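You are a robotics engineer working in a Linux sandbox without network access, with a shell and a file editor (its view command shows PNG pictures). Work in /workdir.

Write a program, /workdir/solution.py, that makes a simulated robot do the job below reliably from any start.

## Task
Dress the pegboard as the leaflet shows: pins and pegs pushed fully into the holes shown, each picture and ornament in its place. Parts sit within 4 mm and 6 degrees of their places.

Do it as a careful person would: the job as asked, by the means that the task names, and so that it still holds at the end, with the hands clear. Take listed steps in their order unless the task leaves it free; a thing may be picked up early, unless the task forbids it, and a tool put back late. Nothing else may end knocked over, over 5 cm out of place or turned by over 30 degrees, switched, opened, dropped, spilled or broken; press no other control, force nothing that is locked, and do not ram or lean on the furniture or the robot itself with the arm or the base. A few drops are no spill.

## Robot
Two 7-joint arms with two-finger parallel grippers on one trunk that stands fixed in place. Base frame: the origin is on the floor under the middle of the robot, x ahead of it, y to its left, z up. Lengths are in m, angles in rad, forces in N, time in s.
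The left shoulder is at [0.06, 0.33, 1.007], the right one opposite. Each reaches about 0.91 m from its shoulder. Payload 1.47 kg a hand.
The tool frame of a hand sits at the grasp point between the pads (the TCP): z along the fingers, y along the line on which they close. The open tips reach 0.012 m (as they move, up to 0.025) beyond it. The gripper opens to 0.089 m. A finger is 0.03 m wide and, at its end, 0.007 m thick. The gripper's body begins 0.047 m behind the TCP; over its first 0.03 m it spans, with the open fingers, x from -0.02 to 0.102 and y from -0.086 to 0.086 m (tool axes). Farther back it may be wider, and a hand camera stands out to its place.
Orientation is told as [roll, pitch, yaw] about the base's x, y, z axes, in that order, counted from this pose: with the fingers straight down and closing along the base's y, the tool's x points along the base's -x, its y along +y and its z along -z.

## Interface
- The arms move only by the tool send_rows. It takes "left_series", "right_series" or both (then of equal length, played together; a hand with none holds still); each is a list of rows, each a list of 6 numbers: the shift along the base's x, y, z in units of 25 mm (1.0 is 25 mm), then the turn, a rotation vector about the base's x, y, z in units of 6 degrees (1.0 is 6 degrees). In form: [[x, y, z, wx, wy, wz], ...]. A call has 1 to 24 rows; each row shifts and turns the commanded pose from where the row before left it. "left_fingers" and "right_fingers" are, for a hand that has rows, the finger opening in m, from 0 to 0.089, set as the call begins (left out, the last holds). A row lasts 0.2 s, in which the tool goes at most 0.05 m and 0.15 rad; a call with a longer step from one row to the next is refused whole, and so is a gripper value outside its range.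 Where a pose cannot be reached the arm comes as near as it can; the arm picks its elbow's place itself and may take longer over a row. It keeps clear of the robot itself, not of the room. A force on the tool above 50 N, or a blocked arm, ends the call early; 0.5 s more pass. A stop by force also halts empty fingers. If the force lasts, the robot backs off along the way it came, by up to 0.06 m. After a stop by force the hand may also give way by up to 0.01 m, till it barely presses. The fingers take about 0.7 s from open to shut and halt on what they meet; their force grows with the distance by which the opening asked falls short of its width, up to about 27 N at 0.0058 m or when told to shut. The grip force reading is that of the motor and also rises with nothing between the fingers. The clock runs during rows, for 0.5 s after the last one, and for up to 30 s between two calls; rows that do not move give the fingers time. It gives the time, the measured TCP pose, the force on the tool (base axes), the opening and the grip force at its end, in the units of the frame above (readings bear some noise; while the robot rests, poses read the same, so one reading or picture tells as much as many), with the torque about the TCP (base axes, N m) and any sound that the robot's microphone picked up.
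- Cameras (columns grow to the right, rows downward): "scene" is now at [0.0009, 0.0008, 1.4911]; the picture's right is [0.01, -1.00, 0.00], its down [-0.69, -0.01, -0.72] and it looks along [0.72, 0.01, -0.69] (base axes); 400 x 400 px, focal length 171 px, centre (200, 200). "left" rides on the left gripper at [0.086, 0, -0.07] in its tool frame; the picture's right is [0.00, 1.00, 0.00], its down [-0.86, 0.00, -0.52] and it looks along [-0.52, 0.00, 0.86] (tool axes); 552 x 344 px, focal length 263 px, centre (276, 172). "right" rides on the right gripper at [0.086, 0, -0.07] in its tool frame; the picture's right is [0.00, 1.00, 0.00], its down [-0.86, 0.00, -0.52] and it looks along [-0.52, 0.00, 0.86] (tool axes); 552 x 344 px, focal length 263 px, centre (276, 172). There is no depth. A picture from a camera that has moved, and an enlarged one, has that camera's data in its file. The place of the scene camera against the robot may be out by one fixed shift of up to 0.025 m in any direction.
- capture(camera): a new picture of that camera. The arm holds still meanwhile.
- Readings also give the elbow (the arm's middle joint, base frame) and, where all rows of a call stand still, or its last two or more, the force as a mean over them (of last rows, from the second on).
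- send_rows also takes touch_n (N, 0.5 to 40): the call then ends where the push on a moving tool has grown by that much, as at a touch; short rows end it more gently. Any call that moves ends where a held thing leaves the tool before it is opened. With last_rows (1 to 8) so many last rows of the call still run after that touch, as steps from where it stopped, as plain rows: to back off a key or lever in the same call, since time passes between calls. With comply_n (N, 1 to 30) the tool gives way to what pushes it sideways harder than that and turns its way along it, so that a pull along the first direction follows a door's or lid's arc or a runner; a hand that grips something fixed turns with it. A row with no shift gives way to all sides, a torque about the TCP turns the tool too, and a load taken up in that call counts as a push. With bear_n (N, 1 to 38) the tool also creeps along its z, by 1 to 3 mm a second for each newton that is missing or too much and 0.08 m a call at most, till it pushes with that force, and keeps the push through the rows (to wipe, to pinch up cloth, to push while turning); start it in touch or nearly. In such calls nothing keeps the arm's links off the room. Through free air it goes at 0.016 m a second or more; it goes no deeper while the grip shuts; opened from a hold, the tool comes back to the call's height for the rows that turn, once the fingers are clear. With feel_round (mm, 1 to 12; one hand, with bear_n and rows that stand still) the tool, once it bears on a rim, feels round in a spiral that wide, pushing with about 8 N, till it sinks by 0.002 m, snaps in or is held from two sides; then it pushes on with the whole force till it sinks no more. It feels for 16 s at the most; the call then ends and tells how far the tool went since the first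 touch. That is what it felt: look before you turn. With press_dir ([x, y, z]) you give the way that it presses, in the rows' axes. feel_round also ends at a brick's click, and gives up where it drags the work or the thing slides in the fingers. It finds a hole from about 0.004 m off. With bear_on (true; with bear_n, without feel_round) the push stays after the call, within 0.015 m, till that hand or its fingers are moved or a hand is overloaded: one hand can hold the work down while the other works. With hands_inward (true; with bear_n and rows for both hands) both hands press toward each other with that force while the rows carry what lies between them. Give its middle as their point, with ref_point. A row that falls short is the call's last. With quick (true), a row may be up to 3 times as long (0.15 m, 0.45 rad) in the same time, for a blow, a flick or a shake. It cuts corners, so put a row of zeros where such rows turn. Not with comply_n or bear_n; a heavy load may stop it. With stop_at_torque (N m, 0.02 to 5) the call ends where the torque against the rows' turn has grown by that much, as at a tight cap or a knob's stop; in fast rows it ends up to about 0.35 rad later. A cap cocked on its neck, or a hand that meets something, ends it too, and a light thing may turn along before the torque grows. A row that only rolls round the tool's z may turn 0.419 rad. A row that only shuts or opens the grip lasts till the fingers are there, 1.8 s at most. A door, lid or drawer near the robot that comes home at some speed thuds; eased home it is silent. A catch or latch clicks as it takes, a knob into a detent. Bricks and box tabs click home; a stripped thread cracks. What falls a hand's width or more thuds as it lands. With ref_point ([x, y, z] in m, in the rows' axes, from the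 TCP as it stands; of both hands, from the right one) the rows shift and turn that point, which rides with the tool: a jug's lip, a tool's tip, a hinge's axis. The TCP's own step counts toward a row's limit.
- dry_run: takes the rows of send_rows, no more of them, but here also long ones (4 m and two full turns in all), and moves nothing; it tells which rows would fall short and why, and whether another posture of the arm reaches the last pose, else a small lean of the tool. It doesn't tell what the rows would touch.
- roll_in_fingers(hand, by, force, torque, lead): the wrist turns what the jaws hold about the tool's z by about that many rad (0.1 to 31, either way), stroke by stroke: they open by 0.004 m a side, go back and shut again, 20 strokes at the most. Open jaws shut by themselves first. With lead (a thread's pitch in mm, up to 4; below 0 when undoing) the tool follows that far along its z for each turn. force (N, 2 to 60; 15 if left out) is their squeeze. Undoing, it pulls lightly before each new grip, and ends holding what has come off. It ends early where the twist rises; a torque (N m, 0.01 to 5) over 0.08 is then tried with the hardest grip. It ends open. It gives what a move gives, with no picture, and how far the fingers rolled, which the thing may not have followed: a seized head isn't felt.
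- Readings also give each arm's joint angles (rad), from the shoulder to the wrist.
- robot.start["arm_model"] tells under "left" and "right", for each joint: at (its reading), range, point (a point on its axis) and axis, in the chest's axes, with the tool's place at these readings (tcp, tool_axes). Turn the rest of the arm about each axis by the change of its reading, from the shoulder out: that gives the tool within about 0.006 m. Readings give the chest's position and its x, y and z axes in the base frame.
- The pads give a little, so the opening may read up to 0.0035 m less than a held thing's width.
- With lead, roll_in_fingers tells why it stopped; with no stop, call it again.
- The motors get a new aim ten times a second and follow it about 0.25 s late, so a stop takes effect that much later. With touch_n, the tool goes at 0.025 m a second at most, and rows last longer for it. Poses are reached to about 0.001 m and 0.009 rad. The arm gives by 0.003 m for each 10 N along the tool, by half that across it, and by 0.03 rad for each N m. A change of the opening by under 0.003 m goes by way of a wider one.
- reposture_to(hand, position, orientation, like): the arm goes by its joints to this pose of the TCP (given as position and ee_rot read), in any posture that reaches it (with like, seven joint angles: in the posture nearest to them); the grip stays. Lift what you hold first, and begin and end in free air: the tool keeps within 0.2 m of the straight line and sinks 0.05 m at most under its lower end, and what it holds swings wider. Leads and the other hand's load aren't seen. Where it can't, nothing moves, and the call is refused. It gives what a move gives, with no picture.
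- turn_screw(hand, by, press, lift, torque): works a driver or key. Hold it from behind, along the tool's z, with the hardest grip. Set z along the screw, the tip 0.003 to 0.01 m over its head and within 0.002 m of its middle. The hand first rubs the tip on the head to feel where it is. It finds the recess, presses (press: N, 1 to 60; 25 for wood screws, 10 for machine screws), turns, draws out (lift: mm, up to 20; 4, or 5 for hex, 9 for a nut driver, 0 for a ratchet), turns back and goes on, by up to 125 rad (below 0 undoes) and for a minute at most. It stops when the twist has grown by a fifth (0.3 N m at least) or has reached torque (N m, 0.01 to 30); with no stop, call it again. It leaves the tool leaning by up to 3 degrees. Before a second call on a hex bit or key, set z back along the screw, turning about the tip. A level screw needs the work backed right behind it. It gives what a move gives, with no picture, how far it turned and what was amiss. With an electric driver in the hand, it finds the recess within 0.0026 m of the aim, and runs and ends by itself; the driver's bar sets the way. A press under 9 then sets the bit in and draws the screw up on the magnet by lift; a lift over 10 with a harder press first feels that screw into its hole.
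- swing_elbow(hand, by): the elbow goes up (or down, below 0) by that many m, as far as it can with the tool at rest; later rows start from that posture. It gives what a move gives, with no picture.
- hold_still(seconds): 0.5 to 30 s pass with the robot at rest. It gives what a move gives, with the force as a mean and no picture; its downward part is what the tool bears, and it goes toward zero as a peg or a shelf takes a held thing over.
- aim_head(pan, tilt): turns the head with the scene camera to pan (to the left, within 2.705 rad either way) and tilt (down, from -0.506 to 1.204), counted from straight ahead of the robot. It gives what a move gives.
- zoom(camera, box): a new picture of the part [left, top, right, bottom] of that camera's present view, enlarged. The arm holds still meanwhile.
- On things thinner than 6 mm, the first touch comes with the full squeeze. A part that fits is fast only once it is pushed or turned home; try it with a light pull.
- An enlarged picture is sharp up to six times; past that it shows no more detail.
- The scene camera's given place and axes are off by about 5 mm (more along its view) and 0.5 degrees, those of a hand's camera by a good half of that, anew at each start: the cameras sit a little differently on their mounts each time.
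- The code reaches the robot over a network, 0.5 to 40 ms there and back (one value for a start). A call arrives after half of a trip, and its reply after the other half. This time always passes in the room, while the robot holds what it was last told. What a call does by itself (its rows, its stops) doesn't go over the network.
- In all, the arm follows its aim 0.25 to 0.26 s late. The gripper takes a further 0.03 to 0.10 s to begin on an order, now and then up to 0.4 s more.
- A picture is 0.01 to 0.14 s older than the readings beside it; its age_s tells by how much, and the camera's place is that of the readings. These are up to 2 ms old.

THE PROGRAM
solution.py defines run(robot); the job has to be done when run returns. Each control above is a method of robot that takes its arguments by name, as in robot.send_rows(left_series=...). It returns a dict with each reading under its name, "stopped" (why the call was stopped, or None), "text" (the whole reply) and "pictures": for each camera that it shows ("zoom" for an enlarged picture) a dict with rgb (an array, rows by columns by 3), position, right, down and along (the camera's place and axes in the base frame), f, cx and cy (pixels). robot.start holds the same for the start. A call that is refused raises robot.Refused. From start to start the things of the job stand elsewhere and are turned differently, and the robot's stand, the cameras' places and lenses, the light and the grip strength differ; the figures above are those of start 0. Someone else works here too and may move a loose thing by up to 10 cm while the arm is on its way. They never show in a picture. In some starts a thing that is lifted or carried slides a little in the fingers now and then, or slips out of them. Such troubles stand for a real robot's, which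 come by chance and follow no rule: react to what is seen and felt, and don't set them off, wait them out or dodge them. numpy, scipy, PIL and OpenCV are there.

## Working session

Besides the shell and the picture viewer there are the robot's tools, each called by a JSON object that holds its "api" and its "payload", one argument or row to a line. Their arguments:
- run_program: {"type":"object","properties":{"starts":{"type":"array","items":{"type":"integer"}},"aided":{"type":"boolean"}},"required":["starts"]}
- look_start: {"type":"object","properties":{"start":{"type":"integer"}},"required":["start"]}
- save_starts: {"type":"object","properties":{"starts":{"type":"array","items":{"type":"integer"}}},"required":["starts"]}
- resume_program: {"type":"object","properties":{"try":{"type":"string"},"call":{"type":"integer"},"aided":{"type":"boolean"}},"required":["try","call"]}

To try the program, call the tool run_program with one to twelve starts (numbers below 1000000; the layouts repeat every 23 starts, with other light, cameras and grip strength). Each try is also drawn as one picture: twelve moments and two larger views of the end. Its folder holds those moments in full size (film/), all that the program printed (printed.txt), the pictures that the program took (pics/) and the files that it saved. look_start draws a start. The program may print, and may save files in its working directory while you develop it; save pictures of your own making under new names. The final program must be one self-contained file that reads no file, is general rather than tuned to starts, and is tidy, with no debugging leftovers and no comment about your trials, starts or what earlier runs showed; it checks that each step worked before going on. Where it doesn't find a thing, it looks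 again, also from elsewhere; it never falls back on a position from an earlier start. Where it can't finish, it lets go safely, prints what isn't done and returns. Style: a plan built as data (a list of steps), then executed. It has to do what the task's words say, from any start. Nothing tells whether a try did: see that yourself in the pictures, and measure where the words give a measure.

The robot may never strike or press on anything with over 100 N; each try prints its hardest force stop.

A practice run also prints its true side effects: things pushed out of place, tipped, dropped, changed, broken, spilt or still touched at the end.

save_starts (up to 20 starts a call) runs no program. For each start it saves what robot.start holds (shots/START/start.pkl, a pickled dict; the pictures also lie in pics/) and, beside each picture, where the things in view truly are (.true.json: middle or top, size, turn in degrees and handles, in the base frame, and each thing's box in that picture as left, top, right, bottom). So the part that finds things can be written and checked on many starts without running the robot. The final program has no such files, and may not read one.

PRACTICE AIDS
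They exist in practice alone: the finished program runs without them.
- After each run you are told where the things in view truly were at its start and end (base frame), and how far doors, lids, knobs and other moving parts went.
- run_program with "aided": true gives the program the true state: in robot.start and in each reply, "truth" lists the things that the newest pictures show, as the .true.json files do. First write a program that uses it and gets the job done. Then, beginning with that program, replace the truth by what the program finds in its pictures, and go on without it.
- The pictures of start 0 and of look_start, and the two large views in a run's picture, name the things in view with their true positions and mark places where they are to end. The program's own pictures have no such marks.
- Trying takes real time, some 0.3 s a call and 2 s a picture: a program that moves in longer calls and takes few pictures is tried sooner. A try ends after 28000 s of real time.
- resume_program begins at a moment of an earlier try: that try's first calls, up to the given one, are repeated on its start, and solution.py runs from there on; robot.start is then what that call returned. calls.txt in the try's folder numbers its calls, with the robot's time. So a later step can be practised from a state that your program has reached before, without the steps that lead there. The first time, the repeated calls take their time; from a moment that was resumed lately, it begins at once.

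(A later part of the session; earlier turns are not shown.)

```bash
cd /workdir && cat src/d_arm.py src/e_eyes.py
```

```text
# ---------------------------------------------------------------------------------------------- moving an arm

def cheapest_path(costs, is_clear):
    """Nodes from node 0 to node 1 over edges that are clear, with needless ones left out; or None."""
    for _ in range(150):
        before, path = dijkstra(costs, indices=0, return_predecessors=True)[1], [1]
        while before[path[0]] >= 0:
            path.insert(0, before[path[0]])
        blocked = next((edge for edge in zip(path, path[1:]) if not is_clear(*edge)), None)
        if blocked is None:
            short = path[:1]
            while short[-1] != 1:
                short.append(next(node for node in reversed(path) if is_clear(short[-1], node)))
            return short if short[0] == 0 else None
        costs[blocked] = np.inf
    return None


class Arm:
    """One arm: its readings, its planning and its moves."""

    def __init__(self, job, side):
        self.job, self.side = job, side
        start = job.robot.start
        self.chain = Chain(start["arm_model"][side], start["chest position"])
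        self.outward = np.sign(self.chain.shoulder[1])
        self.load, self.grip, self.grasp = None, None, None
        self.random = np.random.default_rng(0)

    def reading(self, name):
        return np.array(self.job.reply[f"{self.side}_{name}"], float)

    @property
    def pose(self):
        return Pose(self.reading("position"), from_angles(self.reading("ee_rot")))

    @property
    def q(self):
        return self.reading("joint angles")

    @property
    def opening(self):
        return float(self.reading("grip_width"))

    @property
    def other(self):
        return next(arm for arm in self.job.arms if arm is not self)

    def balls(self):
        """The balls of the hand and of what it holds, in the tool frame."""
        balls = hand_balls(self.opening)
        if self.load:
            held = self.load.shape.balls
            balls = np.vstack([balls, np.c_[self.grip(held[:, :3]), held[:, 3]]])
        return balls

    def solids(self, q=None):
        """The whole arm, as it stands or in a posture, as obstacles for the other one."""
        centres, radii = self.chain.link_balls((self.q if q is None else q)[None])
        pose = self.pose if q is None else self.chain.pose(q)
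        boxes = [(Pose(centre), np.full(3, 0.85 * radius), True) for centre, radius in zip(centres[0], radii)]
        return boxes + [(pose @ Pose((0, 0, -0.12)), np.array([0.045, 0.07, 0.145]), False),
                        (pose @ Pose((0.07, 0, -0.08)), np.array([0.035, 0.02, 0.03]), False)]

    # -- planning

    def link_clearance(self, q, room):
        centres, radii = self.chain.link_balls(q)
        return (room.distance(centres) - radii).min(1)

    def clearance(self, q, room, balls):
        """Least clearance of the links, the hand and its load, for each posture."""
        _, _, tcp, _, axes = self.chain.frames(q)
        centres = np.einsum("nij,bj->nbi", axes, balls[:, :3]) + tcp[:, None]
        return np.minimum((room.distance(centres) - balls[:, 3]).min(1), self.link_clearance(q, room))

    def strain(self, q):
        """How awkward postures are: near a joint's end or full stretch, with the elbow low or inward."""
        elbow, wrist, _, _, _ = self.chain.frames(q)
        elbow, wrist = elbow - self.chain.shoulder, wrist - self.chain.shoulder
        return (4 * np.maximum(0.5 - self.chain.slack(q), 0) + 2 * np.maximum(1.1 - q[:, 3], 0)
                + 5 * np.maximum(0.15 - elbow[:, 2], 0) + 3 * np.maximum(0.25 - abs(q[:, 1]), 0)
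                + 4 * np.maximum(self.outward * (0.6 * wrist[:, 1] - elbow[:, 1]), 0) + 3 * np.maximum(-q[:, 5], 0))

    def postures(self, pose, room):
        """Clear postures at a pose and their costs, the cheapest first."""
        q = self.chain.postures(pose)
        if len(q):
            q = q[self.link_clearance(q, room) > 0.012]
        if not len(q):
            return q, np.zeros(0)
        cost = self.strain(q) + 0.15 * np.linalg.norm(q - self.q, axis=1)
        order = np.argsort(cost)
        return q[order], cost[order]

    def posture_for(self, poses, room):
        """A posture at the first pose from which straight moves reach the others, and its cost; or None."""
        options, costs = self.postures(poses[0], room)
        course = [a.towards(b, share) for a, b in zip(poses, poses[1:]) for share in (0.5, 1.0)]
        for q, cost in list(zip(options, costs))[:24:4]:
            trail = self.chain.follow(q, course) if course else q[None]
            if trail is not None and self.link_clearance(trail, room).min() > 0.012:
                return q, max(cost, self.strain(trail).max())
        return None

    def route(self, goal, room, over_table):
        """Postures to go through so that moves by the joints reach a goal posture clear of everything, or None."""
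        ends, balls = np.array([self.q, goal]), self.balls()
        end_gaps, end_places = self.clearance(ends, room, balls), self.chain.frames(ends)[2]
        front = min(end_places[:, 0].min() - 0.015, self.job.table((TABLE_FRONT + 0.06, 0, 0))[0]) if over_table else 0.2

        def allowed(q):
            tcp = self.chain.frames(q)[2]
            away = np.linalg.norm(tcp[:, None] - end_places, axis=2)
            wanted = np.minimum((end_gaps - 0.003 + 0.15 * away).min(1), 0.03)
            return (self.clearance(q, room, balls) > wanted) & (tcp[:, 0] > min(front, end_places[:, 0].min() - 0.015))

        @functools.cache
        def is_clear(a, b):
            return allowed(np.linspace(nodes[a], nodes[b], int(abs(nodes[b] - nodes[a]).max() / 0.04) + 3)).all()

        nodes = ends
        if is_clear(0, 1):
            return [goal]
        for spread in (0.15, 0.4, 0.9):
            shares = self.random.uniform(-0.1, 1.1, (200, 1)).clip(0, 1)
            noise = self.random.normal(0, spread, (200, 7)) * self.random.uniform(0, 1, (200, 1))
            places = end_places[0] + shares * (end_places[1] - end_places[0])
            places += self.random.uniform((-0.15, -0.06, -0.03), (0.08, 0.06, 0.08 + 0.15 * spread), (200, 3))
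            vias = self.chain.drawn_to(ends[0] + shares * (goal - ends[0]) + noise, places)
            nodes = np.vstack([nodes, vias[allowed(vias)]])
            heights = self.chain.frames(nodes)[2][:, 2]
            costs = cdist(nodes, nodes, "sqeuclidean") + 0.3 + 3 * np.maximum(heights - end_places[:, 2].max(), 0)
            if path := cheapest_path(costs, is_clear):
                return nodes[path[1:]]
        return None

    # -- moves

    def send(self, rows, opening=None, **options):
        """Play rows given in metres and radians; return why they were stopped, if they were."""
        series = (np.array(rows, float) / ([0.025] * 3 + [np.radians(6)] * 3)).tolist()
        for first in range(0, len(series), 24):
            arguments = {f"{self.side}_series": series[first:first + 24], **options}
            if opening is not None:
                arguments[f"{self.side}_fingers"] = float(np.clip(opening, 0, WIDE_OPEN))
            if self.job.call("send_rows", **arguments)["stopped"]:
                break
        return self.job.reply["stopped"]

    def rows_to(self, goal, stride):
        here = self.pose
        change = np.r_[goal.p - here.p, turn_of(goal.R @ here.R.T)]
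        count = int(max(np.linalg.norm(change[:3]) / stride, np.linalg.norm(change[3:]) / 0.1)) + 1
        return [change / count] * count

    def move(self, goal, opening=None, stride=0.025, exact=False):
        """Go straight to a pose through free air."""
        for _ in range(3):
            stopped = self.send(self.rows_to(goal, stride) + [np.zeros(6)] * 2, opening)
            if stopped and "left the tool" not in stopped:
                raise Setback(f"the {self.side} arm was stopped: {stopped}")
            distance, angle = self.pose.gap(goal)
            if distance < (0.0004 if exact else 0.003) and angle < (0.005 if exact else 0.02):
                return
        if distance > 0.003 or angle > 0.03:
            raise Setback(f"the {self.side} arm falls short of a pose")

    def feel(self, shift, force, stride=0.004):
        """Move slowly until the push grows by `force`; return whether it did."""
        return bool(self.send(self.rows_to(self.pose.shifted(shift), stride), touch_n=force))

    def fingers(self, opening):
        self.send([np.zeros(6)] * 5, opening)
        return self.opening

    def swing(self, goal, depth=0):
        """Go to a posture by the joints, in smaller legs if the robot refuses."""
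        start, pose = self.q, self.chain.pose(goal)
        try:
            reply = self.job.call("reposture_to", hand=self.side, position=pose.p.tolist(),
                                  orientation=to_angles(pose.R), like=goal.tolist())
        except NoWay:
            if depth == 3:
                raise
            self.swing((start + goal) / 2, depth + 1)
            self.swing(goal, depth + 1)
            return
        if reply["stopped"]:
            if depth == 3 or "left the tool" not in reply["stopped"]:
                raise Setback(f"the {self.side} arm was stopped: {reply['stopped']}")
            self.swing(goal, depth + 1)

    def travel(self, goal):
        """Go to a posture by a route that is clear of everything."""
        room = self.job.room(self)
        route = self.route(goal, room, over_table=True) if self.load else None
        if route is None and (route := self.route(goal, room, over_table=False)) is None:
            raise NoWay(f"no clear way for the {self.side} arm")
        for posture in route:
            self.swing(posture)

    def go(self, pose):
        """Travel to a pose in the best posture; False if there is none or no way there."""
        room = self.job.room(self)
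        if found := room.clearance([pose], self.balls()).min() > 0.01 and self.posture_for([pose], room):
            with contextlib.suppress(NoWay):
                self.travel(found[0])
                return True
        return False

    def park(self):
        """Get out of the way of the other arm and of the head camera."""
        place = self.chain.shoulder + (0.2, 0.2 * self.outward, 0.1)
        if np.linalg.norm(self.pose.p - place) > 0.02:
            room = self.job.room(self)
            poses = [Pose(place, about(2, yaw) @ FINGERS_DOWN) for yaw in np.arange(8) * np.pi / 4]
            options = [option for pose in poses if (option := self.posture_for([pose], room))]
            for q, _ in sorted(options, key=lambda option: option[1])[:3]:
                with contextlib.suppress(NoWay):
                    return self.travel(q)
            raise NoWay(f"the {self.side} arm cannot get out of the way")


def looking(eye, target, up):
    """The tool pose that puts a hand's camera at `eye`, aimed at `target`, with the camera side towards `up`."""
    along = unit(np.subtract(target, eye))
    right = unit(np.cross(along, up))
    return Pose(eye, np.c_[right, np.cross(along, right), along]) @ CAMERA_MOUNT.inv


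# ---------------------------------------------------------------------------------------------- what the robot knows

FAINT, CREDIBLE, SURE = 0.1, 0.24, 0.35  # how well a part must show in a survey


class Bench:
    """The robot, the board and the parts, and the looks that keep track of them."""

    def __init__(self, robot):
        self.robot, self.reply = robot, robot.start
        self.arms = [Arm(self, side) for side in HANDS]
        self.mounts = {arm.side: arm.pose.inv @ stated_pose(robot.start["pictures"][arm.side]) for arm in self.arms}
        self.mounts["scene"] = Pose()
        self.wide_views = {camera: View(camera, picture, stated_pose(picture), {camera: Pose()})
                           for camera, picture in robot.start["pictures"].items()}
        self.board, self.parts, self.table_known = None, [], False

    def call(self, name, **arguments):
        """Use a control and keep its readings; a part that has left the fingers is a setback."""
        try:
            self.reply = getattr(self.robot, name)(**arguments)
        except self.robot.Refused as refusal:
            raise NoWay(f"the robot refuses: {refusal}") from None
        for arm in self.arms:
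            if arm.load:
                arm.load.pose = arm.pose @ arm.grip
                if arm.opening < arm.grasp.width - 0.006 or "left the tool" in (self.reply["stopped"] or ""):
                    lost, arm.load = arm.load, None
                    self.parts.remove(lost)
                    raise Setback(f"the {lost.kind} slipped out of the fingers")
        return self.reply

    @property
    def table(self):
        return self.board @ Pose((0, 0, -TABLE_BELOW_TOP_ROW))

    def loose(self, kind=None):
        return [part for part in self.parts if not part.step and kind in (None, part.kind)]

    def room(self, arm=None, without=None):
        """What an arm must keep clear of; with no arm, just the things."""
        if self.board is None:
            unknown = [(Pose((1, 0, 0.5)), np.array([0.55, 2, 0.38]), False),
                       (Pose((1, 0, 0.5)), np.array([0.3, 2, 0.62]), False)]
            return Room(unknown + arm.other.solids())
        solids = fixtures(self.board) + leaflets(self.table, self.parts)
        solids += [solid for part in self.parts if part is not without and not (arm and part is arm.load)
                   for solid in part.solids()]
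        if not self.table_known:
            solids.append((self.table, np.array([0.31, 1.5, 0.1]), False))
        return Room(solids + (arm.other.solids() if arm else []))

    # -- pictures

    def picture(self, camera, points=None):
        """A picture of a camera's whole view, or enlarged to show some points."""
        arm = next((arm for arm in self.arms if arm.side == camera), None)
        if points is None:
            picture = self.robot.capture(camera=camera)["pictures"][camera]
        else:
            wide = self.wide_views[camera]
            pixels = wide.project(points, arm.pose @ self.mounts[camera] if arm else wide.pose)
            low, high = pixels.min(0), pixels.max(0)
            half = wide.size / 2 * np.clip(((high - low) / wide.size).max(), 1 / 6, 1)
            centre = np.clip((low + high) / 2, half, wide.size - half)
            picture = self.robot.zoom(camera=camera, box=[*map(float, centre - half), *map(float, centre + half)])
            picture = picture["pictures"]["zoom"]
        if arm:
            return View(camera, picture, arm.pose, self.mounts, arm.opening)
        return View(camera, picture, stated_pose(picture), self.mounts)

    def close_ups(self, part, margin):
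        """Enlarged pictures of a part from both hands."""
        points = (part.pose(part.shape.vertices[::5])[:, None] + margin * AROUND).reshape(-1, 3)
        return [self.picture(side, points) for side in HANDS]

    def screens(self, part):
        """What may hide a part from a camera."""
        solids = [solid for other in self.parts if other is not part for solid in other.solids()]
        return Room(fixtures(self.board) + solids + [solid for arm in self.arms
                                                     for solid in finger_solids(arm.pose, arm.opening)])

    def watch(self, arm, point, rises=(0.13, 0.22)):
        """Bring a free hand to look at a point from its own side."""
        other = Room(arm.other.solids())
        for back, aside, rise, up in itertools.product((0.15, 0.24), (0.27, 0.37), rises, (Z, -X, X)):
            tool = looking(point + (-back, aside * arm.outward, rise), point - 0.03 * up, up)
            if other.clearance([tool], arm.balls()).min() > 0.06 and (arm.pose.gap(tool)[0] < 0.003 or arm.go(tool)):
                return

    def view_from(self, arm, eye, target, up):
        """A hand camera's picture from a place in the board's frame, or None if it can't get there."""
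        if not arm.go(looking(self.board(eye), self.board(target), up)):
            return None
        self.call("hold_still", seconds=0.5)
        return self.picture(arm.side)

    # -- the first looks

    def find_board(self):
        """Find the board and calibrate all three cameras on its holes, if need be from other places."""
        for breadth, tilt, rise in ((0.33, 0.65, 0), (0.5, 0.6, 0.03), (0.5, 0.7, -0.03)):
            sightings = [sighting for sighting in self.sight_board(breadth, tilt, rise) if len(sighting[1]) >= 4]
            if len(sightings) >= 6:
                self.board, mounts, misfit = calibrate(sightings, self.board, self.mounts)
                if misfit < 1.5:
                    return self.mounts.update(mounts)
            self.board = None
        raise Setback("the board's holes do not show clearly")

    def sight_board(self, breadth, tilt, rise):
        """Search a breadth of the room with the head, then look at the holes with the head and both hands."""
        for arm in self.arms:
            arm.park()
        self.call("aim_head", pan=0.0, tilt=tilt)
        self.call("hold_still", seconds=0.5)
        self.wide_views["scene"] = self.picture("scene")
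        low, high = 0.07 - breadth, 0.07 + breadth
        view = self.picture("scene", np.array([[0.8, low - 0.15, 0.8], [0.8, high + 0.15, 1.1]]))
        self.board, _ = search_board(view, [(0.72, 0.95), (low, high), (1.0, 1.1), (-0.08, 0.08)], 0.004)
        sightings = [self.sight_holes(self.picture("scene", self.board([[0, -0.24, -0.25], [0, 0.24, 0.04]])), 0.024)[1]]
        play = 0.04
        for arm in self.arms:
            side = np.array([1, arm.outward, 1])
            for eye, target, up in [((-0.32, 0.08, -0.06), (0, 0.02, -0.08), -Z), ((-0.22, 0.2, -0.06), (0, 0, -0.1), Y),
                                    ((-0.22, 0.04, 0.03), (0, 0.08, -0.07), Z), ((-0.17, 0.1, -0.05), (0, 0.1, -0.1), -Y)]:
                if view := self.view_from(arm, eye * side + rise * Z, target * side, up * side):
                    seen, sighting = self.sight_holes(view, play)
                    sightings.append(sighting)
                    if play > 0.02:
                        self.board, play = seen, 0.014
            arm.park()
        return sightings

    def sight_holes(self, view, play):
        yaw = turn_of(self.board.R)[2]
        seen, _ = search_board(view, [(c - play, c + play) for c in self.board.p] + [(yaw - 0.04, yaw + 0.04)], 0.002)
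        return seen, (view, *measure_holes(view, seen, 0.005))

    # -- keeping track of the loose parts

    def hand_views(self, eye, target, up):
        """Pictures of the table from places along it; `eye` and `target` have no y."""
        views = []
        for arm in self.arms:
            arm.other.park()
            arm.fingers(WIDE_OPEN)
            for y in arm.outward * np.array([0.14, 0.42]):
                views.append(self.view_from(arm, eye + y * Y, target + y * Y, up))
        self.arms[-1].park()
        return [view for view in views if view]

    def survey(self):
        """Find all loose parts anew: first those that show plainly, then the others by closer looks."""
        self.table_known, earlier = False, self.loose()
        for arm in self.arms:
            arm.park()
        self.call("hold_still", seconds=0.5)
        views = [self.picture("scene", self.table([(x, y + dy, z) for x, z in ((-0.33, 0), (TABLE_REAR, 0.04))
                                                   for dy in (-0.17, 0.17)])) for y in (-0.48, -0.16, 0.16, 0.48)]
        views += self.hand_views((-0.1, 0, 0.07), (-0.185, 0, -TABLE_BELOW_TOP_ROW), X)
        survey = Survey(views, self.board, [part for part in self.parts if part.step])
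        for kind in missing(survey.known):
            before = [part for part in earlier if part.kind == kind]
            credit, part = survey.find(kind, [old.pose for old in before])
            same = [part.pose @ flip for flip in part.shape.flips for old in before if old.is_at(part.pose @ flip)]
            if credit > CREDIBLE and same:
                survey.add(Part(kind, same[0]))
            elif credit > SURE and not earlier and not part.has_toppled:
                survey.add(part)
            elif credit > FAINT:
                survey.ruled_out.append((kind, part.middle))
        self.parts = survey.known
        for kind in missing(self.parts):
            self.seek(kind, views)
        self.table_known = True

    def hints(self, kind, views):
        """Places where a missing part may be; all but the first come with the help of views from the front."""
        tried = []
        for stacked, rear in ((False, False), (False, True), (True, False)):
            if rear:
                views = views + self.hand_views((-0.36, 0, -0.06), (-0.1, 0, -TABLE_BELOW_TOP_ROW), Z)
            survey = Survey(views, self.board, self.parts, tried, rear, stacked)
            for _ in range(3 if stacked else 2):
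                credit, part = survey.find(kind)
                if credit < (FAINT if stacked else SURE if rear else 2 * FAINT):
                    break
                survey.ruled_out.append((kind, part.middle))
                yield part.middle
            tried = survey.ruled_out

    def seek(self, kind, views):
        """Look from four sides at each place that hints at a missing part, until it shows for sure."""
        best = (CREDIBLE, None)
        for place in self.hints(kind, views):
            close = []
            for rises in ((0.26, 0.2), (0.15, 0.2)):
                for arm in self.arms:
                    self.watch(arm, place, rises)
                close += [self.picture(side, place + 0.075 * AROUND) for side in HANDS]
            found = Survey(close, self.board, self.parts, stacked=True).search(SHAPES[kind], place)
            self.note("seek", Part(kind, found[1]), found[0])
            best = max(best, found, key=lambda pair: pair[0])
            if best[0] > SURE:
                break
        if best[1]:
            self.parts.append(Part(kind, best[1]))


def missing(parts):
    """The kinds of the parts that belong to the set but are not among these."""
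    counts = STOCK - Counter(part.kind for part in parts)
    return [kind for kind in SHAPES for _ in range(counts[kind])]
```

```bash
cd /workdir && cat src/e_plan.py src/f_run.py src/z_dev.py
```

```text
# ---------------------------------------------------------------------------------------------- planning the moves

# For each action, a part's offsets from its place (board axes): where it is looked at, and where feeling begins.
WAYS_IN = {
    "push in": [(-0.05, 0, 0), (-0.025, 0, 0)],
    "hang": [(-0.055, 0, 0.008), (-0.03, 0, 0.008)],
    "lay on": [(-0.03, 0, 0.025), (-0.002, 0, 0.011)],
    "stand": [(-0.02, 0, 0.03), (0, 0, 0.004)],
}
HOVER, LIFT = 0.06, 0.06
SAG = 0.05  # the angle by which the pegs' play in their holes lets a shelf tip forward
# Offsets by which a part is taken off the table: straight up, or first out from under something.
WAYS_UP = [[(0, 0, LIFT)], [(0, 0, 0.006), (-0.04, 0, 0.006), (-0.075, 0, 0.012), (-0.075, 0, LIFT)]]
Reach = namedtuple("Reach", "arm grasp pose opening q cost way", defaults=[()])  # an arm at a part with this pose


def backed(tool, distance=HOVER):
    return tool @ Pose((0, 0, -distance))


def hand_gap(room, tools, opening):
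    """By how much a hand keeps more than the least allowed distance from things."""
    gaps = room.clearance(tools, hand_balls(min(opening, WIDE_OPEN)))
    return min(gaps[:, :PAD_BALLS].min() - 0.0005, gaps[:, PAD_BALLS:].min() - 0.003)


def gap_between_hands(first, second):
    """The clearance of two hands that open and draw back from two grasps on one part."""
    clouds = []
    for grasp in (first, second):
        balls = np.vstack([hand_balls(grasp.width + play) for play in (0, 0.01)])
        clouds.append(np.vstack([np.c_[backed(grasp.pose, back)(balls[:, :3]), balls[:, 3]] for back in (0, 0.02)]))
    a, b = clouds
    return (np.linalg.norm(a[:, None, :3] - b[:, :3], axis=2) - a[:, None, 3] - b[:, 3]).min()


class Planner(Bench):
    """Chooses hands, grasps and postures."""

    def place_of(self, step):
        if step.action == "push in":
            return self.board @ Pose((HOLE_DEPTH, step.y, step.z), about(1, -np.pi / 2))
        if step.action == "hang":
            return self.board @ Pose(np.array([-0.009, step.y, step.z - 0.008]) - SHAPES[step.kind].ring)
        height = SHELF_THICKNESS / 2 if step.action == "lay on" else SHELF_THICKNESS
        return self.board @ Pose((0.012, step.y, step.z), about(1, -SAG)) @ Pose((-0.04, 0, height))

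    def reach(self, arm, grasp, poses, course, room):
        """The best way for an arm to have a grasp on a part at one of some poses and go `course(tool)`, or None."""
        options = []
        for pose in poses:
            tool = pose @ grasp.pose
            if np.linalg.norm(tool.p - arm.chain.shoulder) > 0.93 or hand_gap(room, course(tool), grasp.width) < 0:
                continue
            stations = [backed(tool, back) for back in (0, 0.012, 0.03, HOVER)]
            gaps = {play: hand_gap(room, stations, grasp.width + 2 * play) for play in (0.0025, 0.005, 0.009)}
            play = max(gaps, key=lambda play: min(gaps[play], play - 0.001))
            if gaps[play] >= 0 and len(costs := arm.postures(tool, room)[1]):
                tightness = 250 * max(0.006 - min(gaps[play], play), 0)
                options.append((costs[0] + tightness, tightness, pose, grasp.width + 2 * play))
        for _, tightness, pose, opening in sorted(options, key=lambda option: option[0])[:5]:
            if found := arm.posture_for(course(pose @ grasp.pose), room):
                return Reach(arm, grasp, pose, opening, found[0], found[1] + tightness)
        return None

    def plan_pick(self, arm, part, grasp):
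        room = self.room(without=part)
        at_rest = room.clearance([part.pose], part.shape.balls)[0]
        free = at_rest > -part.shape.balls[:, 3]
        for way in WAYS_UP:
            way = np.array(way) @ self.board.R.T
            passed = np.vstack([np.linspace(a, b, 5) for a, b in zip([0 * Z, *way], way)])
            gaps = room.clearance([part.pose.shifted(offset) for offset in passed], part.shape.balls).min(0)
            if (gaps > np.minimum(at_rest - 0.003, 0))[free].all():
                pick = self.reach(arm, grasp, [part.pose @ twin for twin in part.shape.twins],
                                  lambda tool: [backed(tool), tool, *map(tool.shifted, way)], room)
                if pick:
                    return pick._replace(way=way, cost=pick.cost + 0.5 * (len(way) > 1))
        return None

    def plan_fit(self, arm, part, grasp, step):
        def course(tool):
            return [tool.shifted(self.board.R @ offset) for offset in WAYS_IN[step.action]] + [tool, backed(tool)]

        poses = [self.place_of(step) @ twin for twin in part.shape.twins if twin.R[2, 2] > 0 and grasp.cost < AWKWARD]
        return self.reach(arm, grasp, poses, course, self.room(without=part))

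    def can_fit(self, step, part):
        """The first reach, by the ease of its grasp, that fits a part in a step's place; or None."""
        fits = (self.plan_fit(arm, part, grasp, step) for grasp in sorted(part.shape.grasps, key=lambda g: g.cost)
                for arm in self.arms)
        return next(filter(None, fits), None)

    def plan_press(self, arm, part):
        """A reach that has the shut fingertips on the head of a pin or peg, or None."""
        press = grasp((0, 0, part.shape.vertices[:, 2].max() / MM), -Z, X, 0, 0, 0)
        return self.reach(arm, press, [part.pose @ twin for twin in part.shape.twins[:16]],
                          lambda tool: [backed(tool), tool], self.room(without=part))

    def plan_put(self, arm, part, grasp, pose, tilt=0, rise=0):
        """A reach that lets go of a part at a resting pose, or tilted towards the fingers' tips and above it."""
        poses = [pose @ twin @ Pose(R=turn(tilt * grasp.pose.R[:, 1])) for twin in part.shape.twins]
        level = pose(part.shape.vertices)[:, 2].min() + rise
        poses = [tilted.shifted((level - tilted(part.shape.vertices)[:, 2].min()) * Z) for tilted in poses]
        return self.reach(arm, grasp, poses, lambda tool: [tool.shifted(LIFT * Z), tool, backed(tool)],
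                          self.room(without=part))

    def plan_direct(self, step, parts):
        """The cheapest (part, pick) after which the same hand can do the step, or None."""
        best = (np.inf, None)
        for grasp in sorted(SHAPES[step.kind].grasps, key=lambda grasp: grasp.cost):
            for arm in self.arms:
                if grasp.cost + 1 > best[0] or grasp.cost >= AWKWARD:
                    return best[1]
                picks = [(part, pick) for part in parts if (pick := self.plan_pick(arm, part, grasp))]
                if picks:
                    part, pick = min(picks, key=lambda pair: pair[1].cost)
                    fit = self.plan_fit(arm, part, grasp, step)
                    if fit and grasp.cost + pick.cost + fit.cost < best[0]:
                        best = grasp.cost + pick.cost + fit.cost, (part, pick)
        return best[1]

    def picks(self, parts):
        """All (part, pick), the cheapest first."""
        found = [(part, pick) for part in parts for arm in self.arms for grasp in part.shape.grasps
                 if (pick := self.plan_pick(arm, part, grasp))]
        return sorted(found, key=lambda pair: pair[1].cost + pair[1].grasp.cost)

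    def plan_handover(self, giver, part, held, step):
        """The giver's and the taker's reach at a meeting after which the taker can do the step, or None."""
        taker, room, options = giver.other, self.room(without=part), []
        for grasp in part.shape.grasps:
            turned = [grasp._replace(pose=twin @ grasp.pose) for twin in part.shape.twins]
            gaps = [(gap, other) for other in turned if (gap := gap_between_hands(held, other)) > 0.003]
            if gaps and (fit := self.plan_fit(taker, part, grasp, step)):
                options += [(grasp.cost + fit.cost + 100 * max(0.015 - gap, 0), other) for gap, other in gaps]
        place = self.table((-0.17, np.clip(-self.board.p[1], -0.4, 0.4), 0.15))
        turnings = [about(2, yaw) @ cube for cube in Rotation.create_group("O").as_matrix() for yaw in (-0.5, 0, 0.5)]
        meetings = [Pose(place + rise * Z, R) @ Pose(-part.shape.middle) for R in turnings for rise in (0, 0.06)]
        gives = [give for pose in meetings
                 if (give := self.reach(giver, held, [pose], lambda tool: [tool, backed(tool)], room))]
        best = (np.inf, None)
        for cost, grasp in sorted(options, key=lambda option: option[0])[:6]:
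            for give in gives:
                effort = cost + give.cost + 8 * (give.pose.p[2] - place[2]) + 1 - (give.pose.R @ part.pose.R.T)[2, 2]
                take = effort < best[0] and self.reach(taker, grasp, [give.pose], lambda tool: [backed(tool), tool], room)
                if take and effort + take.cost < best[0]:
                    if min(taker.link_clearance(take.q[None], Room(giver.solids(give.q))),
                           giver.link_clearance(give.q[None], Room(taker.solids(take.q)))) > 0.03:
                        best = effort + take.cost, (give._replace(opening=held.width + 0.01),
                                                    take._replace(opening=grasp.width + 0.01))
        return best[1]

    def plan_fetch(self, step, parts):
        """A (part, pick) after which one hand or both can do the step, or None."""
        if not self.can_fit(step, parts[0]):
            return None
        if plan := self.plan_direct(step, parts):
            return plan
        tried = Counter()
        for part, pick in self.picks(parts):
            tried[pick.arm] += 1
            if tried[pick.arm] <= 3 and self.plan_handover(pick.arm, part, pick.grasp, step):
                return part, pick
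        return None

    def would_serve(self, step, moves):
        """Whether the step could be done if some parts lay at other poses."""
        real = {part: part.pose for part in moves}
        for part, pose in moves.items():
            part.pose = pose
        plan = self.plan_fetch(step, self.loose(step.kind))
        for part, pose in real.items():
            part.pose = pose
        return plan is not None

    def free_spots(self, part, step, way):
        """Poses on the table with room round them, the handiest for a step first."""
        room = Room(fixtures(self.board)[1:] + [solid for other in self.parts if other is not part
                                                for solid in other.solids()])
        yaws = [0] if way.turns == 1 else np.arange(4) * np.pi / 2 if part.shape.is_round else [0]
        poses = [self.table @ Pose((x, y, 0), about(2, yaw)) @ way.pose for x in (-0.24, -0.2, -0.16, -0.12)
                 for y in np.arange(-0.48, 0.49, 0.03) for yaw in yaws]
        gaps = room.clearance(poses, part.shape.balls).min(1)
        handy = self.place_of(next(own for own in [step, *PLAN] if own.kind == part.kind)).p[1] / 2
        ranked = sorted(((min(gap, 0.04) - 0.1 * abs(pose.p[1] - handy), pose) for gap, pose in zip(gaps, poses)
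                         if gap > 0.008), key=lambda pair: -pair[0])
        return [pose for _, pose in ranked]

    def plan_put_aside(self, arm, part, grasp, step):
        """A reach that sets the held part down anywhere, if it can be as such parts usually stand; or None."""
        tilts = [0.12] if part.shape.is_round else [0.2, 0.4, 0.7, 1.0]
        manners = [(0, 0), (0, 0.005)] + [(side * tilt, 0.003) for tilt in tilts for side in (1, -1)]
        options = [(way, manner) for way in part.shape.rests for manner in manners] + [(part.shape.rests[-1], (0, 0.02))]
        spots = {way: self.free_spots(part, step, way)[:60:2] for way in part.shape.rests}
        puts = (self.plan_put(arm, part, grasp, pose, *manner) for way, manner in options for pose in spots[way])
        return next(filter(None, puts), None)

    def plan_move(self, step, part, other_moves):
        """A (part, pick, put) after which, together with other moves, the step can be done; or None."""
        picks = [pick for _, pick in self.picks([part])[:8]]
        way = max(part.shape.rests, key=lambda way: way.pose.R[2] @ part.pose.R[2])
        for pose in self.free_spots(part, step, way)[:24] if picks else []:
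            puts = ((pick, self.plan_put(pick.arm, part, pick.grasp, pose)) for pick in picks)
            pick, put = next((pair for pair in puts if pair[1]), (None, None))
            if put and self.would_serve(step, {**other_moves, part: pose}):
                return part, pick, put
        return None

    def plan_shift(self, step, parts):
        """A move of one of a step's parts to where it can be used from, or None."""
        moves = (self.plan_move(step, part, {}) for part in parts)
        return next(filter(None, moves), None) if self.can_fit(step, parts[0]) else None

    def plan_clearing(self, step, parts):
        """A move of another loose part that is in a step's way, or None."""
        spots = [part.middle for part in parts] if self.can_fit(step, parts[0]) else [self.place_of(step).p]
        others = [other for other in self.parts if not other.step and other.shape.grasps and other not in parts]
        gone = {}
        for other in sorted(others, key=lambda other: Room(other.solids()).distance(np.array(spots)).min())[:5]:
            gone[other] = other.pose.shifted(-Z)
            if self.would_serve(step, gone):
                return self.plan_move(step, other, gone)
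        return None

    def plan_drag(self, step, parts):
        """A (part, reach, shift) that slides a flat part, by fingertips on top, to where it can be gripped."""
        parts = [part for part in parts if not part.shape.is_round and self.can_fit(step, part)]
        shifts = [self.board.R @ (x, y, 0) for x in (0, -0.03, -0.05, -0.07, -0.09, 0.03)
                  for y in (0, 0.03, -0.03, 0.06, -0.06)]
        for shift, part in itertools.product(sorted(shifts, key=np.linalg.norm)[1:], parts):
            room = self.room(without=part)
            rim = part.pose(np.vstack([np.linspace(face, np.roll(face, 1, 0), 20) for face in part.shape.faces]))
            rim = rim.reshape(-1, 3) * (1, 1, 0) + (self.table.p[2] + 0.004) * Z
            swept = rim + np.linspace(0.2, 1, 6)[:, None, None] * shift
            if (room.distance(swept).min() < 0.001 or self.board.inv(swept)[..., 0].min() < TABLE_FRONT
                    or not self.would_serve(step, {part: part.pose.shifted(shift)})):
                continue
            top = part.pose.p * (1, 1, 0) + part.pose(part.shape.vertices)[:, 2].max() * Z
            spread = 0.07 if part.kind == "shelf" else 0.0
            for lean, arm, side in itertools.product((0.3, 0.55, 0.8), self.arms, (1, -1)):
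                axes = self.board.R @ about(1, -lean) @ FINGERS_DOWN @ about(2, np.pi * (side > 0))
                tool = Pose(top - axes @ (-0.015 * side, 0, tip_depth(spread)), axes)
                press = Grasp(part.pose.inv @ tool, spread, 0)
                if reach := self.reach(arm, press, [part.pose], lambda tool: [backed(tool), tool, tool.shifted(shift)],
                                       room):
                    return part, reach, shift + 0.009 * unit(shift)
        return None


def run(robot):
    job = Job(robot)
    try:
        job.dress()
    except Setback as setback:
        print(f"Giving up: {setback}.")
    finally:
        job.finish()
        for step in job.undone():
            print(f"Not done: {step.action} the {step.kind} at {step.y:+.3f} m left, {step.z:+.3f} m up on the board.")
import pickle, traceback, time as _time
np.set_printoptions(precision=1, suppress=True, linewidth=200)
ONLY = None
NAMES = {'peg': 'shelf peg', 'shelf': 'oak shelf', 'pin': 'picture pin', 'jar': 'urn'}
class Dev(Job):
    def __init__(self, robot):
        self.logf = open('log.pkl', 'wb'); self.out = open('notes.txt', 'w'); self.truth = []; self.n = 0; self.last = 0
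        outer = self
        class Spy:
            def __getattr__(s, name):
                a = getattr(robot, name)
                if not callable(a) or name == 'Refused': return a
                def f(**k):
                    r = a(**k); outer.n += 1
                    if name in ('capture', 'zoom'): outer.truth = (r.get('truth') or []) + (outer.truth if outer.last == outer.n - 1 else []); outer.last = outer.n
                    if r.get('stopped'): 'as much as was asked' in r['stopped'] or outer.say('  stop', name, r['stopped'][:110], r['left_position'], r['right_position'])
                    if 'ound' in r['text'] or 'hear' in r['text']: outer.say('  sound', [l for l in r['text'].split('\n') if 'ound' in l or 'hear' in l][0][:150])
                    return r
                return f
        super().__init__(Spy())
    def say(self, *a): print(f"[{self.n} {self.reply['clock']:.0f}s]", *a, file=self.out, flush=True)
    def picture(self, camera, points=None):
        v = super().picture(camera, points)
        arm = next((a for a in self.arms if a.side == camera), None)
        self.dump(dict(n=self.n, cam=camera, jpg=cv2.imencode('.png', v.rgb)[1], f=v.f, centre=v.centre, carrier=(v.carrier.p, v.carrier.R), opening=arm.opening if arm else None,
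                             truth=self.truth, parts=[(p.kind, p.pose.p, p.pose.R, bool(p.step), bool(arm and p is arm.load)) for p in self.parts]))
        return v
    def true(self, part):
        c = [t for t in self.truth if NAMES.get(part.kind, part.kind) in t['name']]
        if not c: return 'no truth'
        t = min(c, key=lambda t: np.linalg.norm(t['centre'] - part.middle))
        return f"true-believed {(t['centre'] - part.middle + (part.kind == 'candle') * 0.0025 * part.pose.R[:, 2]) * 1000} yaw {t['yaw']} tilt {t['tilt']}"
    def note(self, what, *a):
        if what in ('plan', 'shift', 'drag', 'fit', 'meet', 'back'):
            s = a[0]
            self.say(what.upper() if what in ('plan', 'shift', 'drag', 'back') else '  ' + what, s.kind, round(s.y, 3), round(s.z, 3), *[f"| {p.arm.side} cost {p.grasp.cost:.1f}+{p.cost:.1f} open {p.opening*1000:.0f} z{(p.pose @ p.grasp.pose).R[:, 2]} x{(p.pose @ p.grasp.pose).R[:, 0]}" for p in a[1:]])
        elif what in ('pick', 'placed'):
            part, pose, share = a; new = Part(part.kind, pose)
            self.say(' ', what, part.kind, (new.middle - (self.place_of(part.step)(part.shape.middle) if part.step else part.middle)) * 1000, 'share', share and round(share, 2), self.true(new))
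        elif what == 'grip':
            old, new, share = a; part = next(x.load for x in self.arms if x.load); m = part.shape.middle
            self.say('  grip', (new(m) - old(m)) * 1000, np.degrees(turn_of(new.R @ old.R.T)), share and round(share, 2), self.true(Part(part.kind, next(x.pose for x in self.arms if x.load) @ new)))
        elif what == 'seek': self.say('SEEK', a[0].kind, round(a[1], 2), 'z', a[0].pose.R[:, 2], self.true(a[0]))
        elif what == 'SETBACK': self.say(what, *a); print(what, *a)
        elif a and isinstance(a[0], Arm):
            arm = a[0]; self.say(' ', what, 'off', (arm.load.pose.p - self.place_of(self.step).p) * 1000 if arm.load else '', 'F', arm.reading('wrist_force'), 'w', round(arm.opening * 1000, 1))
        else: self.say(' ', what, *[round(x * 1000, 1) if isinstance(x, float) else x for x in a])
    def do(self, step, *a):
        self.step = step
        return super().do(step, *a)
    def look_again(self, part):
        self.say('AGAIN', part.kind); return super().look_again(part)
    def survey(self):
        super().survey(); self.say('SURVEY missing', dict(STOCK - Counter(p.kind for p in self.parts)))
    def review(self):
        self.say('REVIEW'); super().review()
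    def dump(self, entry): pickle.dump(entry, self.logf); self.logf.flush()
    def find_board(self):
        super().find_board()
        self.dump(dict(board=(self.board.p, self.board.R), mounts={k: (m.p, m.R) for k, m in self.mounts.items()}))

def run(robot):
    j = Dev(robot)
    try:
        j.dress()
        print('not done:', [s.kind for s in j.undone()])
        j.finish()
        j.picture('scene', j.board([[0, -0.24, -0.25], [0, 0.24, 0.04]]))
    except Exception:
        j.say(traceback.format_exc()); print(traceback.format_exc()[-600:])
```

```bash
cd /workdir && cat src/e_job.py
```

```text
# ---------------------------------------------------------------------------------------------- doing the steps

# For each action: the kind that bears the part, how far the part may be found shifted and turned from its
# place, and the offsets up to which it is left as it is (all along the board's axes).
Check = namedtuple("Check", "support shifts turns limits")
CHECKS = {
    "push in": Check(None, (0.014, 0.002, 0.002), (0, 0.06, 0.06), (0.0015, 0.003, 0.003)),
    "hang": Check("pin", (0.012, 0.006, 0.006), (0.12, 0.08, 0), (0.0025, 0.0022, 0.0022)),
    "lay on": Check("peg", (0.01, 0.008, 0.002), (0.02, 0.03, 0.06), (0.002, 0.0024, 0.002)),
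    "stand": Check("shelf", (0.012, 0.012, 0.003), (0, 0, 0), (0.0018, 0.0018, 0.003)),
}
AIMS = np.array([(0, 0, 0)] * 3 + [(0, 0, 1), (0, 1, 0), (0, 0, -1), (0, -1, 0)]) * 0.001
NOTABLE_SLIDE = 0.005
SEEN, PLAIN = 0.4, 0.55  # shares of a part's outline that lie on edges


class Job(Planner):
    """Makes the moves for each step and checks them."""

    # -- taking and leaving

    def hover(self, reach, tool):
        reach.arm.fingers(reach.opening)
        reach.arm.travel(reach.q)
        reach.arm.move(backed(tool))

    def locate(self, reach, part):
        """Hover over a part on the table and measure it; one that shows poorly is looked at from aside too."""
        arm, tool, room = reach.arm, part.pose @ reach.grasp.pose, self.room(without=part)
        arm.other.park()
        self.hover(reach, tool)
        views, ways = [self.picture(arm.side)], on_table(part.shape, part.pose, 0.005)
        pose, share = measure(part.shape, part.pose, views, ways, room)
        self.note("pick", part, pose, share)
        if SEEN / 2 < share < PLAIN:
            self.watch(arm, part.middle, (0.2, 0.28))
            views.append(self.picture(arm.side, part.middle + 0.07 * AROUND))
            pose, share = measure(part.shape, part.pose, views, ways, room)
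            self.note("pick", part, pose, share)
            self.hover(reach, tool)
        if share < SEEN:
            raise Setback(f"the {part.kind} is not where it was")
        part.pose = pose

    def grip(self, arm, part, grasp):
        """Go in from hovering and close the fingers on a part."""
        tool = part.pose @ grasp.pose
        arm.move(backed(tool, 0.03), exact=True)
        if arm.feel(tool.p - arm.pose.p, 5):
            raise Setback(f"the hand met something on its way to the {part.kind}")
        arm.move(tool, exact=True)
        width = arm.fingers(0)
        self.note("width", width, grasp.width)
        if not -0.0035 < width - grasp.width < 0.0015:
            arm.fingers(grasp.width + 0.008)
            raise Setback(f"the fingers did not close on the {part.kind}")
        grip = arm.pose.inv @ part.pose
        arm.load, arm.grip, arm.grasp = part, grip.shifted(-grip(grasp.pose.p)[1] * Y), grasp._replace(width=width)

    def pick(self, part, reach):
        arm, part.pose = reach.arm, reach.pose
        self.locate(reach, part)
        self.grip(arm, part, reach.grasp)
        for pose in map(arm.pose.shifted, reach.way):
            arm.move(pose, stride=0.012)

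    def measure_grip(self, arm):
        """Look with both hands at how the part sits in the fingers; return how far it has slid."""
        part, axes, room = arm.load, arm.pose.R.T, self.screens(arm.load)
        pad, ways = arm.pose((0, 0, tip_depth(arm.opening) - 0.008)), freedom(0.01 * axes[[0, 2]], [0.16 * axes[1]])
        pose, share = measure(part.shape, part.pose, self.close_ups(part, 0.015), ways, room)
        self.note("grip", arm.pose.inv @ part.pose, arm.pose.inv @ pose, share)
        if share < PLAIN or part.miss(pose) > NOTABLE_SLIDE:
            views = self.close_ups(part, 0.04)
            guesses = [Pose(pad + slide * axes[2], turn(pivot * axes[1])) @ part.pose.shifted(-pad)
                       for pivot in np.arange(-1.5, 1.6, 0.25) for slide in (0, 0.012)]
            pose, share = max((fit_edges(part.shape, guess, views, ways, room) for guess in [pose, *guesses]),
                              key=lambda fit: fit[1] - min(20 * part.miss(fit[0]), 0.08))
            self.note("grip", arm.pose.inv @ part.pose, arm.pose.inv @ pose, share)
        if share < SEEN:
            return 0
        slid, part.pose, arm.grip = part.miss(pose), pose, arm.pose.inv @ pose
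        return slid

    def grip_held(self, arm):
        """Whether the part still shows in the fingers as it was last measured."""
        part, ways = arm.load, freedom(0.002 * np.eye(3), 0.04 * np.eye(3))
        share = fit_edges(part.shape, part.pose, self.close_ups(part, 0.015), ways, self.screens(part))[1]
        self.note("held", share / 10)
        return share > SEEN

    def bring(self, arm, pose, **options):
        """Move the held part straight to a pose."""
        arm.move(pose @ arm.grip.inv, **options)

    def let_go(self, arm, opening):
        arm.load = None
        arm.fingers(opening)
        arm.move(backed(arm.pose), stride=0.012)

    def put_down(self, step, put=None):
        """Set the held part down on the table, as planned or on any free spot."""
        for _ in range(4):
            arm, grasp = self.holder()
            part = arm.load
            put = put or self.plan_put_aside(arm, part, grasp, step)
            if put is None:
                break
            arm.other.park()
            arm.travel(put.q)
            self.watch(arm.other, put.pose(part.shape.middle) + LIFT / 2 * Z)
            if self.measure_grip(arm) < NOTABLE_SLIDE:
                self.bring(arm, put.pose.shifted(0.012 * Z), stride=0.012)
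                arm.feel(-0.016 * Z, 2.5, 0.002)
                return self.let_go(arm, put.opening)
            put = None
        raise Setback(f"the {part.kind} cannot be set down")

    def hand_over(self, give, take):
        giver, taker, part = give.arm, take.arm, give.arm.load
        taker.park()
        giver.travel(give.q)
        giver.move(give.pose @ give.grasp.pose)
        self.hover(take, part.pose @ take.grasp.pose)
        if self.measure_grip(giver) > NOTABLE_SLIDE:
            return
        self.grip(taker, part, take.grasp)
        self.let_go(giver, give.opening)
        giver.park()

    def drag(self, part, reach, shift):
        arm = reach.arm
        self.locate(reach._replace(opening=reach.grasp.width), part)
        arm.move((part.pose @ reach.grasp.pose).shifted(0.008 * Z), stride=0.012)
        arm.feel(-0.016 * Z, 3, 0.002)
        arm.send(arm.rows_to(arm.pose.shifted(shift), 0.006), bear_n=8, press_dir=[0, 0, -1])
        self.note("dragged", arm)
        arm.move(backed(arm.pose))

    def holder(self):
        """The arm that holds a part, and its grasp as it is now."""
        return next(((arm, arm.grasp._replace(pose=arm.grip.inv)) for arm in self.arms if arm.load), (None, None))

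    def fetch(self, step, may_wait):
        """Get a part for a step into a hand; one that can't be used from where it lies waits or is moved first."""
        for _ in range(4):
            parts = self.loose(step.kind)
            if not parts:
                return False
            if plan := self.plan_fetch(step, parts):
                self.note("plan", step, plan[1])
                self.pick(*plan)
                return True
            if may_wait:
                return False
            if plan := self.plan_shift(step, parts) or self.plan_clearing(step, parts):
                self.note("shift", step._replace(kind=plan[0].kind), plan[1])
                self.pick(*plan[:2])
                self.put_down(step, plan[2])
            elif plan := self.plan_drag(step, parts):
                self.note("drag", step, plan[1])
                self.drag(*plan)
            else:
                break
            self.survey()
        raise Setback(f"no way to take a {step.kind} to its place")

    # -- the four actions; each begins a little short of the part's place and tells whether it felt right

    def offset(self, part, step):
        """How far a part is from a step's place, along the board's axes."""
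        return (part.middle - self.place_of(step)(part.shape.middle)) @ self.board.R

    def push_in(self, arm, step):
        entered = not arm.feel(self.board.R @ (0.011, 0, 0), 8, 0.002) or self.offset(arm.load, step)[0] > -0.018
        self.note("entered", arm)
        if entered:
            arm.feel(self.board.R @ (0.004 - self.offset(arm.load, step)[0], 0, 0), 12)
            self.note("pushed", arm)
        return self.offset(arm.load, step)[0] > -0.012

    def hang(self, arm, step):
        arm.feel(self.board.R @ (0.034, 0, 0), 3, 0.003)
        self.note("threaded", arm)
        if self.offset(arm.load, step)[0] < -0.003:
            return False
        arm.feel(-0.009 * Z - self.board.R @ (0.0005, 0, 0), 2, 0.0015)
        self.note("lowered", arm)
        return True

    def lay_on(self, arm, step):
        arm.feel(-0.015 * Z, 2.5, 0.0015)
        self.note("lowered", arm)
        if self.offset(arm.load, step)[2] > 0.003:
            return False
        arm.feel(self.board.R @ (0.007, 0, 0), 5, 0.001)
        self.note("pushed", arm)
        return True

    def stand(self, arm, step):
        touched = arm.feel(-0.009 * Z, 2, 0.001)
        self.note("lowered", arm)
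        return touched

    # -- one step

    def carry(self, step):
        """Take the held part to the front of its place, by way of the other hand if need be."""
        for _ in range(4):
            arm, grasp = self.holder()
            part = arm.load
            if part.kind == "peg" and grasp.pose.p[2] < part.shape.middle[2]:
                arm.grip = arm.grip @ part.shape.twins[16]
                arm, grasp = self.holder()
            if fit := self.plan_fit(arm, part, grasp, step):
                if np.linalg.norm(arm.q - fit.q) > 1:
                    arm.other.park()
                arm.travel(fit.q)
                return fit
            if not (meeting := self.plan_handover(arm, part, grasp, step)):
                break
            self.note("meet", step, *meeting)
            self.hand_over(*meeting)
        raise Setback(f"the {step.kind} cannot be fitted as it is held")

    def fit_in(self, step):
        """Do a step's action with the held part, measuring anew and repeating until it feels right."""
        for aim in AIMS:
            fit = self.carry(step)
            self.note("fit", step, fit)
            arm, part = fit.arm, fit.arm.load
            first, second = [fit.pose.shifted(self.board.R @ (offset + aim)) for offset in WAYS_IN[step.action]]
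            self.bring(arm, first)
            self.watch(arm.other, fit.pose(part.shape.middle) - 0.02 * X)
            if self.measure_grip(arm) < NOTABLE_SLIDE:
                self.bring(arm, second, exact=True, stride=0.012)
                tool = arm.pose
                if getattr(self, step.action.replace(" ", "_"))(arm, step) and self.grip_held(arm):
                    part.step = step
                    self.let_go(arm, fit.opening)
                    part.pose = self.place_of(step)
                    return part
                arm.move(tool, stride=0.008)
                arm.move(tool.shifted(first.p - second.p), stride=0.012)
        raise Setback(f"the {step.kind} does not go into its place")

    def press_home(self, part):
        """Push on the head of a pin or peg with the shut fingertips."""
        presses = [press for arm in self.arms if (press := self.plan_press(arm, part))]
        if not presses:
            raise Setback(f"no way to press the {part.kind} home")
        press = min(presses, key=lambda press: press.cost)
        arm, tool = press.arm, press.pose @ press.grasp.pose
        arm.other.park()
        self.hover(press._replace(opening=0), tool)
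        arm.move(backed(tool, 0.005))
        arm.feel(self.board.R @ (HOLE_DEPTH, 0, 0), 15)
        self.note("pressed", arm)
        arm.move(backed(arm.pose), WIDE_OPEN / 2, stride=0.012)
        self.watch(arm.other, part.middle)
        part.pose = self.place_of(part.step)

    def take_back(self, part):
        """Grip a part that is not quite in its place and draw it back the way it came."""
        step = part.step
        if not (fit := self.can_fit(step, part)):
            raise Setback(f"no way to set the {part.kind} right")
        self.note("back", step, fit)
        arm, part.pose = fit.arm, part.pose @ self.place_of(step).inv @ fit.pose
        arm.other.park()
        self.hover(fit, part.pose @ fit.grasp.pose)
        self.grip(arm, part, fit.grasp)
        part.step, (first, second) = None, np.array(WAYS_IN[step.action]) @ self.board.R.T
        for pose in map(arm.pose.shifted, (second * Z, second, first)):
            arm.move(pose, stride=0.006)

    def measure_placed(self, part):
        """A placed part as both hands' cameras now show it, or None if they don't."""
        check, axes = CHECKS[part.step.action], self.board.R.T
        ways = freedom(np.diag(check.shifts) @ axes, np.diag(check.turns) @ axes)
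        pose, share = measure(part.shape, part.pose, self.close_ups(part, 0.015), ways[ways.any(1)], self.screens(part))
        self.note("placed", part, pose, share)
        seen = Part(part.kind, pose, part.step)
        if part.step.action != "stand":
            seen.pose = pose.shifted(-max(self.offset(seen, part.step)[0], 0) * axes[0])
        return seen if share > SEEN else None

    def looks_right(self, part):
        seen = self.measure_placed(part)
        if self.is_home(seen):
            part.pose = seen.pose
        return self.is_home(seen)

    def look_again(self, part):
        """Measure a placed part from other places; one that does not show from these either is forgotten."""
        for arm in self.arms:
            arm.park()
        for rises in ((0.05, 0.13), (0.2, 0.13)):
            for arm in self.arms:
                self.watch(arm, part.middle - 0.04 * X, rises)
            if seen := self.measure_placed(part):
                part.pose = seen.pose
                return
        self.parts.remove(part)
        raise Setback(f"the {part.kind} is not in its place")

    def part_at(self, step):
        return next((part for part in self.parts if part.step is step), None)

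    def is_home(self, part, slack=1):
        return bool(part and (abs(self.offset(part, part.step)) < slack * np.array(CHECKS[part.step.action].limits)).all()
                    and part.pose.gap(self.place_of(part.step))[1] < 0.09)

    def do(self, step, may_wait):
        part = self.part_at(step)
        if part and step.action == "push in":
            self.press_home(part)
        else:
            if part:
                self.take_back(part)
            elif not self.fetch(step, may_wait):
                return
            part = self.fit_in(step)
        if not self.looks_right(part):
            self.look_again(part)

    def regroup(self, step):
        """Draw back from whatever the hands are near, set down what they hold, and look at the table again."""
        for attempt in range(4):
            try:
                for arm in self.arms:
                    if self.room(arm).clearance([arm.pose], arm.balls()).min() < 0.015 * (1 + attempt):
                        arm.move(backed(arm.pose, 0.04), stride=0.012)
                if self.holder()[0]:
                    self.put_down(step)
                return self.survey()
            except Setback as setback:
                self.note("SETBACK", setback)
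            if attempt >= 1 and (arm := self.holder()[0]):
                with contextlib.suppress(Setback):
                    self.lower_and_let_go(arm)
        raise Setback("the hands cannot get clear")

    def is_due(self, step, slack):
        """Whether a step is not yet done and can be worked on: its bearers are there, and its shelf is bare."""
        laden = step.action == "lay on" and any(step in supports(part.step) for part in self.parts if part.step)
        return not self.is_home(self.part_at(step), slack) and all(map(self.part_at, supports(step))) and not laden

    def attempt(self, step, action, *arguments):
        try:
            action(*arguments)
        except Setback as setback:
            self.note("SETBACK", setback)
            self.regroup(step)

    def work(self, steps):
        """Do the steps of one stage, coming back to those that had to wait or went wrong."""
        for turn_number in range(6):
            if turn_number == 2 and {step.kind for step in steps} & set(missing(self.parts)):
                self.attempt(steps[0], self.survey)
            for step in steps:
                if self.is_due(step, 1 if turn_number < 3 else 1.3):
                    self.attempt(step, self.do, step, turn_number == 0)

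    def review(self):
        """Measure all placed parts again, with a hand looking from each side."""
        doubtful = []
        for side in (1, -1):
            for arm in self.arms:
                arm.park()
            for arm in self.arms:
                self.watch(arm, self.board((-0.12, 0.11 * side, -0.14)), (0.05, 0.13) if arm.outward == side else (0.22, 0.13))
            doubtful += [part for part in self.parts
                         if part.step and (part.step.y >= 0) == (side > 0) and not self.looks_right(part)]
        for part in doubtful:
            self.attempt(part.step, self.look_again, part)

    def undone(self):
        return [step for step in PLAN if not self.is_home(self.part_at(step), 1.3)]

    def dress(self):
        """Do the plan stage by stage, look it over, and do again what is amiss for as long as that helps."""
        self.find_board()
        left = PLAN
        for _ in range(4):
            self.attempt(PLAN[0], self.survey)
            for _, stage in itertools.groupby(PLAN, key=lambda step: step.stage):
                self.work(list(stage))
            self.attempt(PLAN[0], self.review)
            if self.undone() in ([], left):
                break
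            left = self.undone()

    def lower_and_let_go(self, arm):
        """The last resort for a held part: over the table's front, down until it touches, and open."""
        front = self.table((TABLE_FRONT + 0.08, 0, 0))[0]
        arm.feel(min(front - arm.load.middle[0], 0) * X, 5)
        arm.feel((self.table.p[2] - arm.pose.p[2]) * Z, 3)
        self.let_go(arm, arm.opening + 0.01)

    def finish(self):
        """Leave the hands empty and clear."""
        for arm in self.arms:
            with contextlib.suppress(Setback):
                if arm.load:
                    self.lower_and_let_go(arm)
                arm.park()


def supports(step):
    """The steps whose parts bear the part of a step."""
    return [other for other in PLAN if other.kind == CHECKS[step.action].support
            and abs(other.y - step.y) < 0.07 and abs(other.z - step.z) < 0.02]
```

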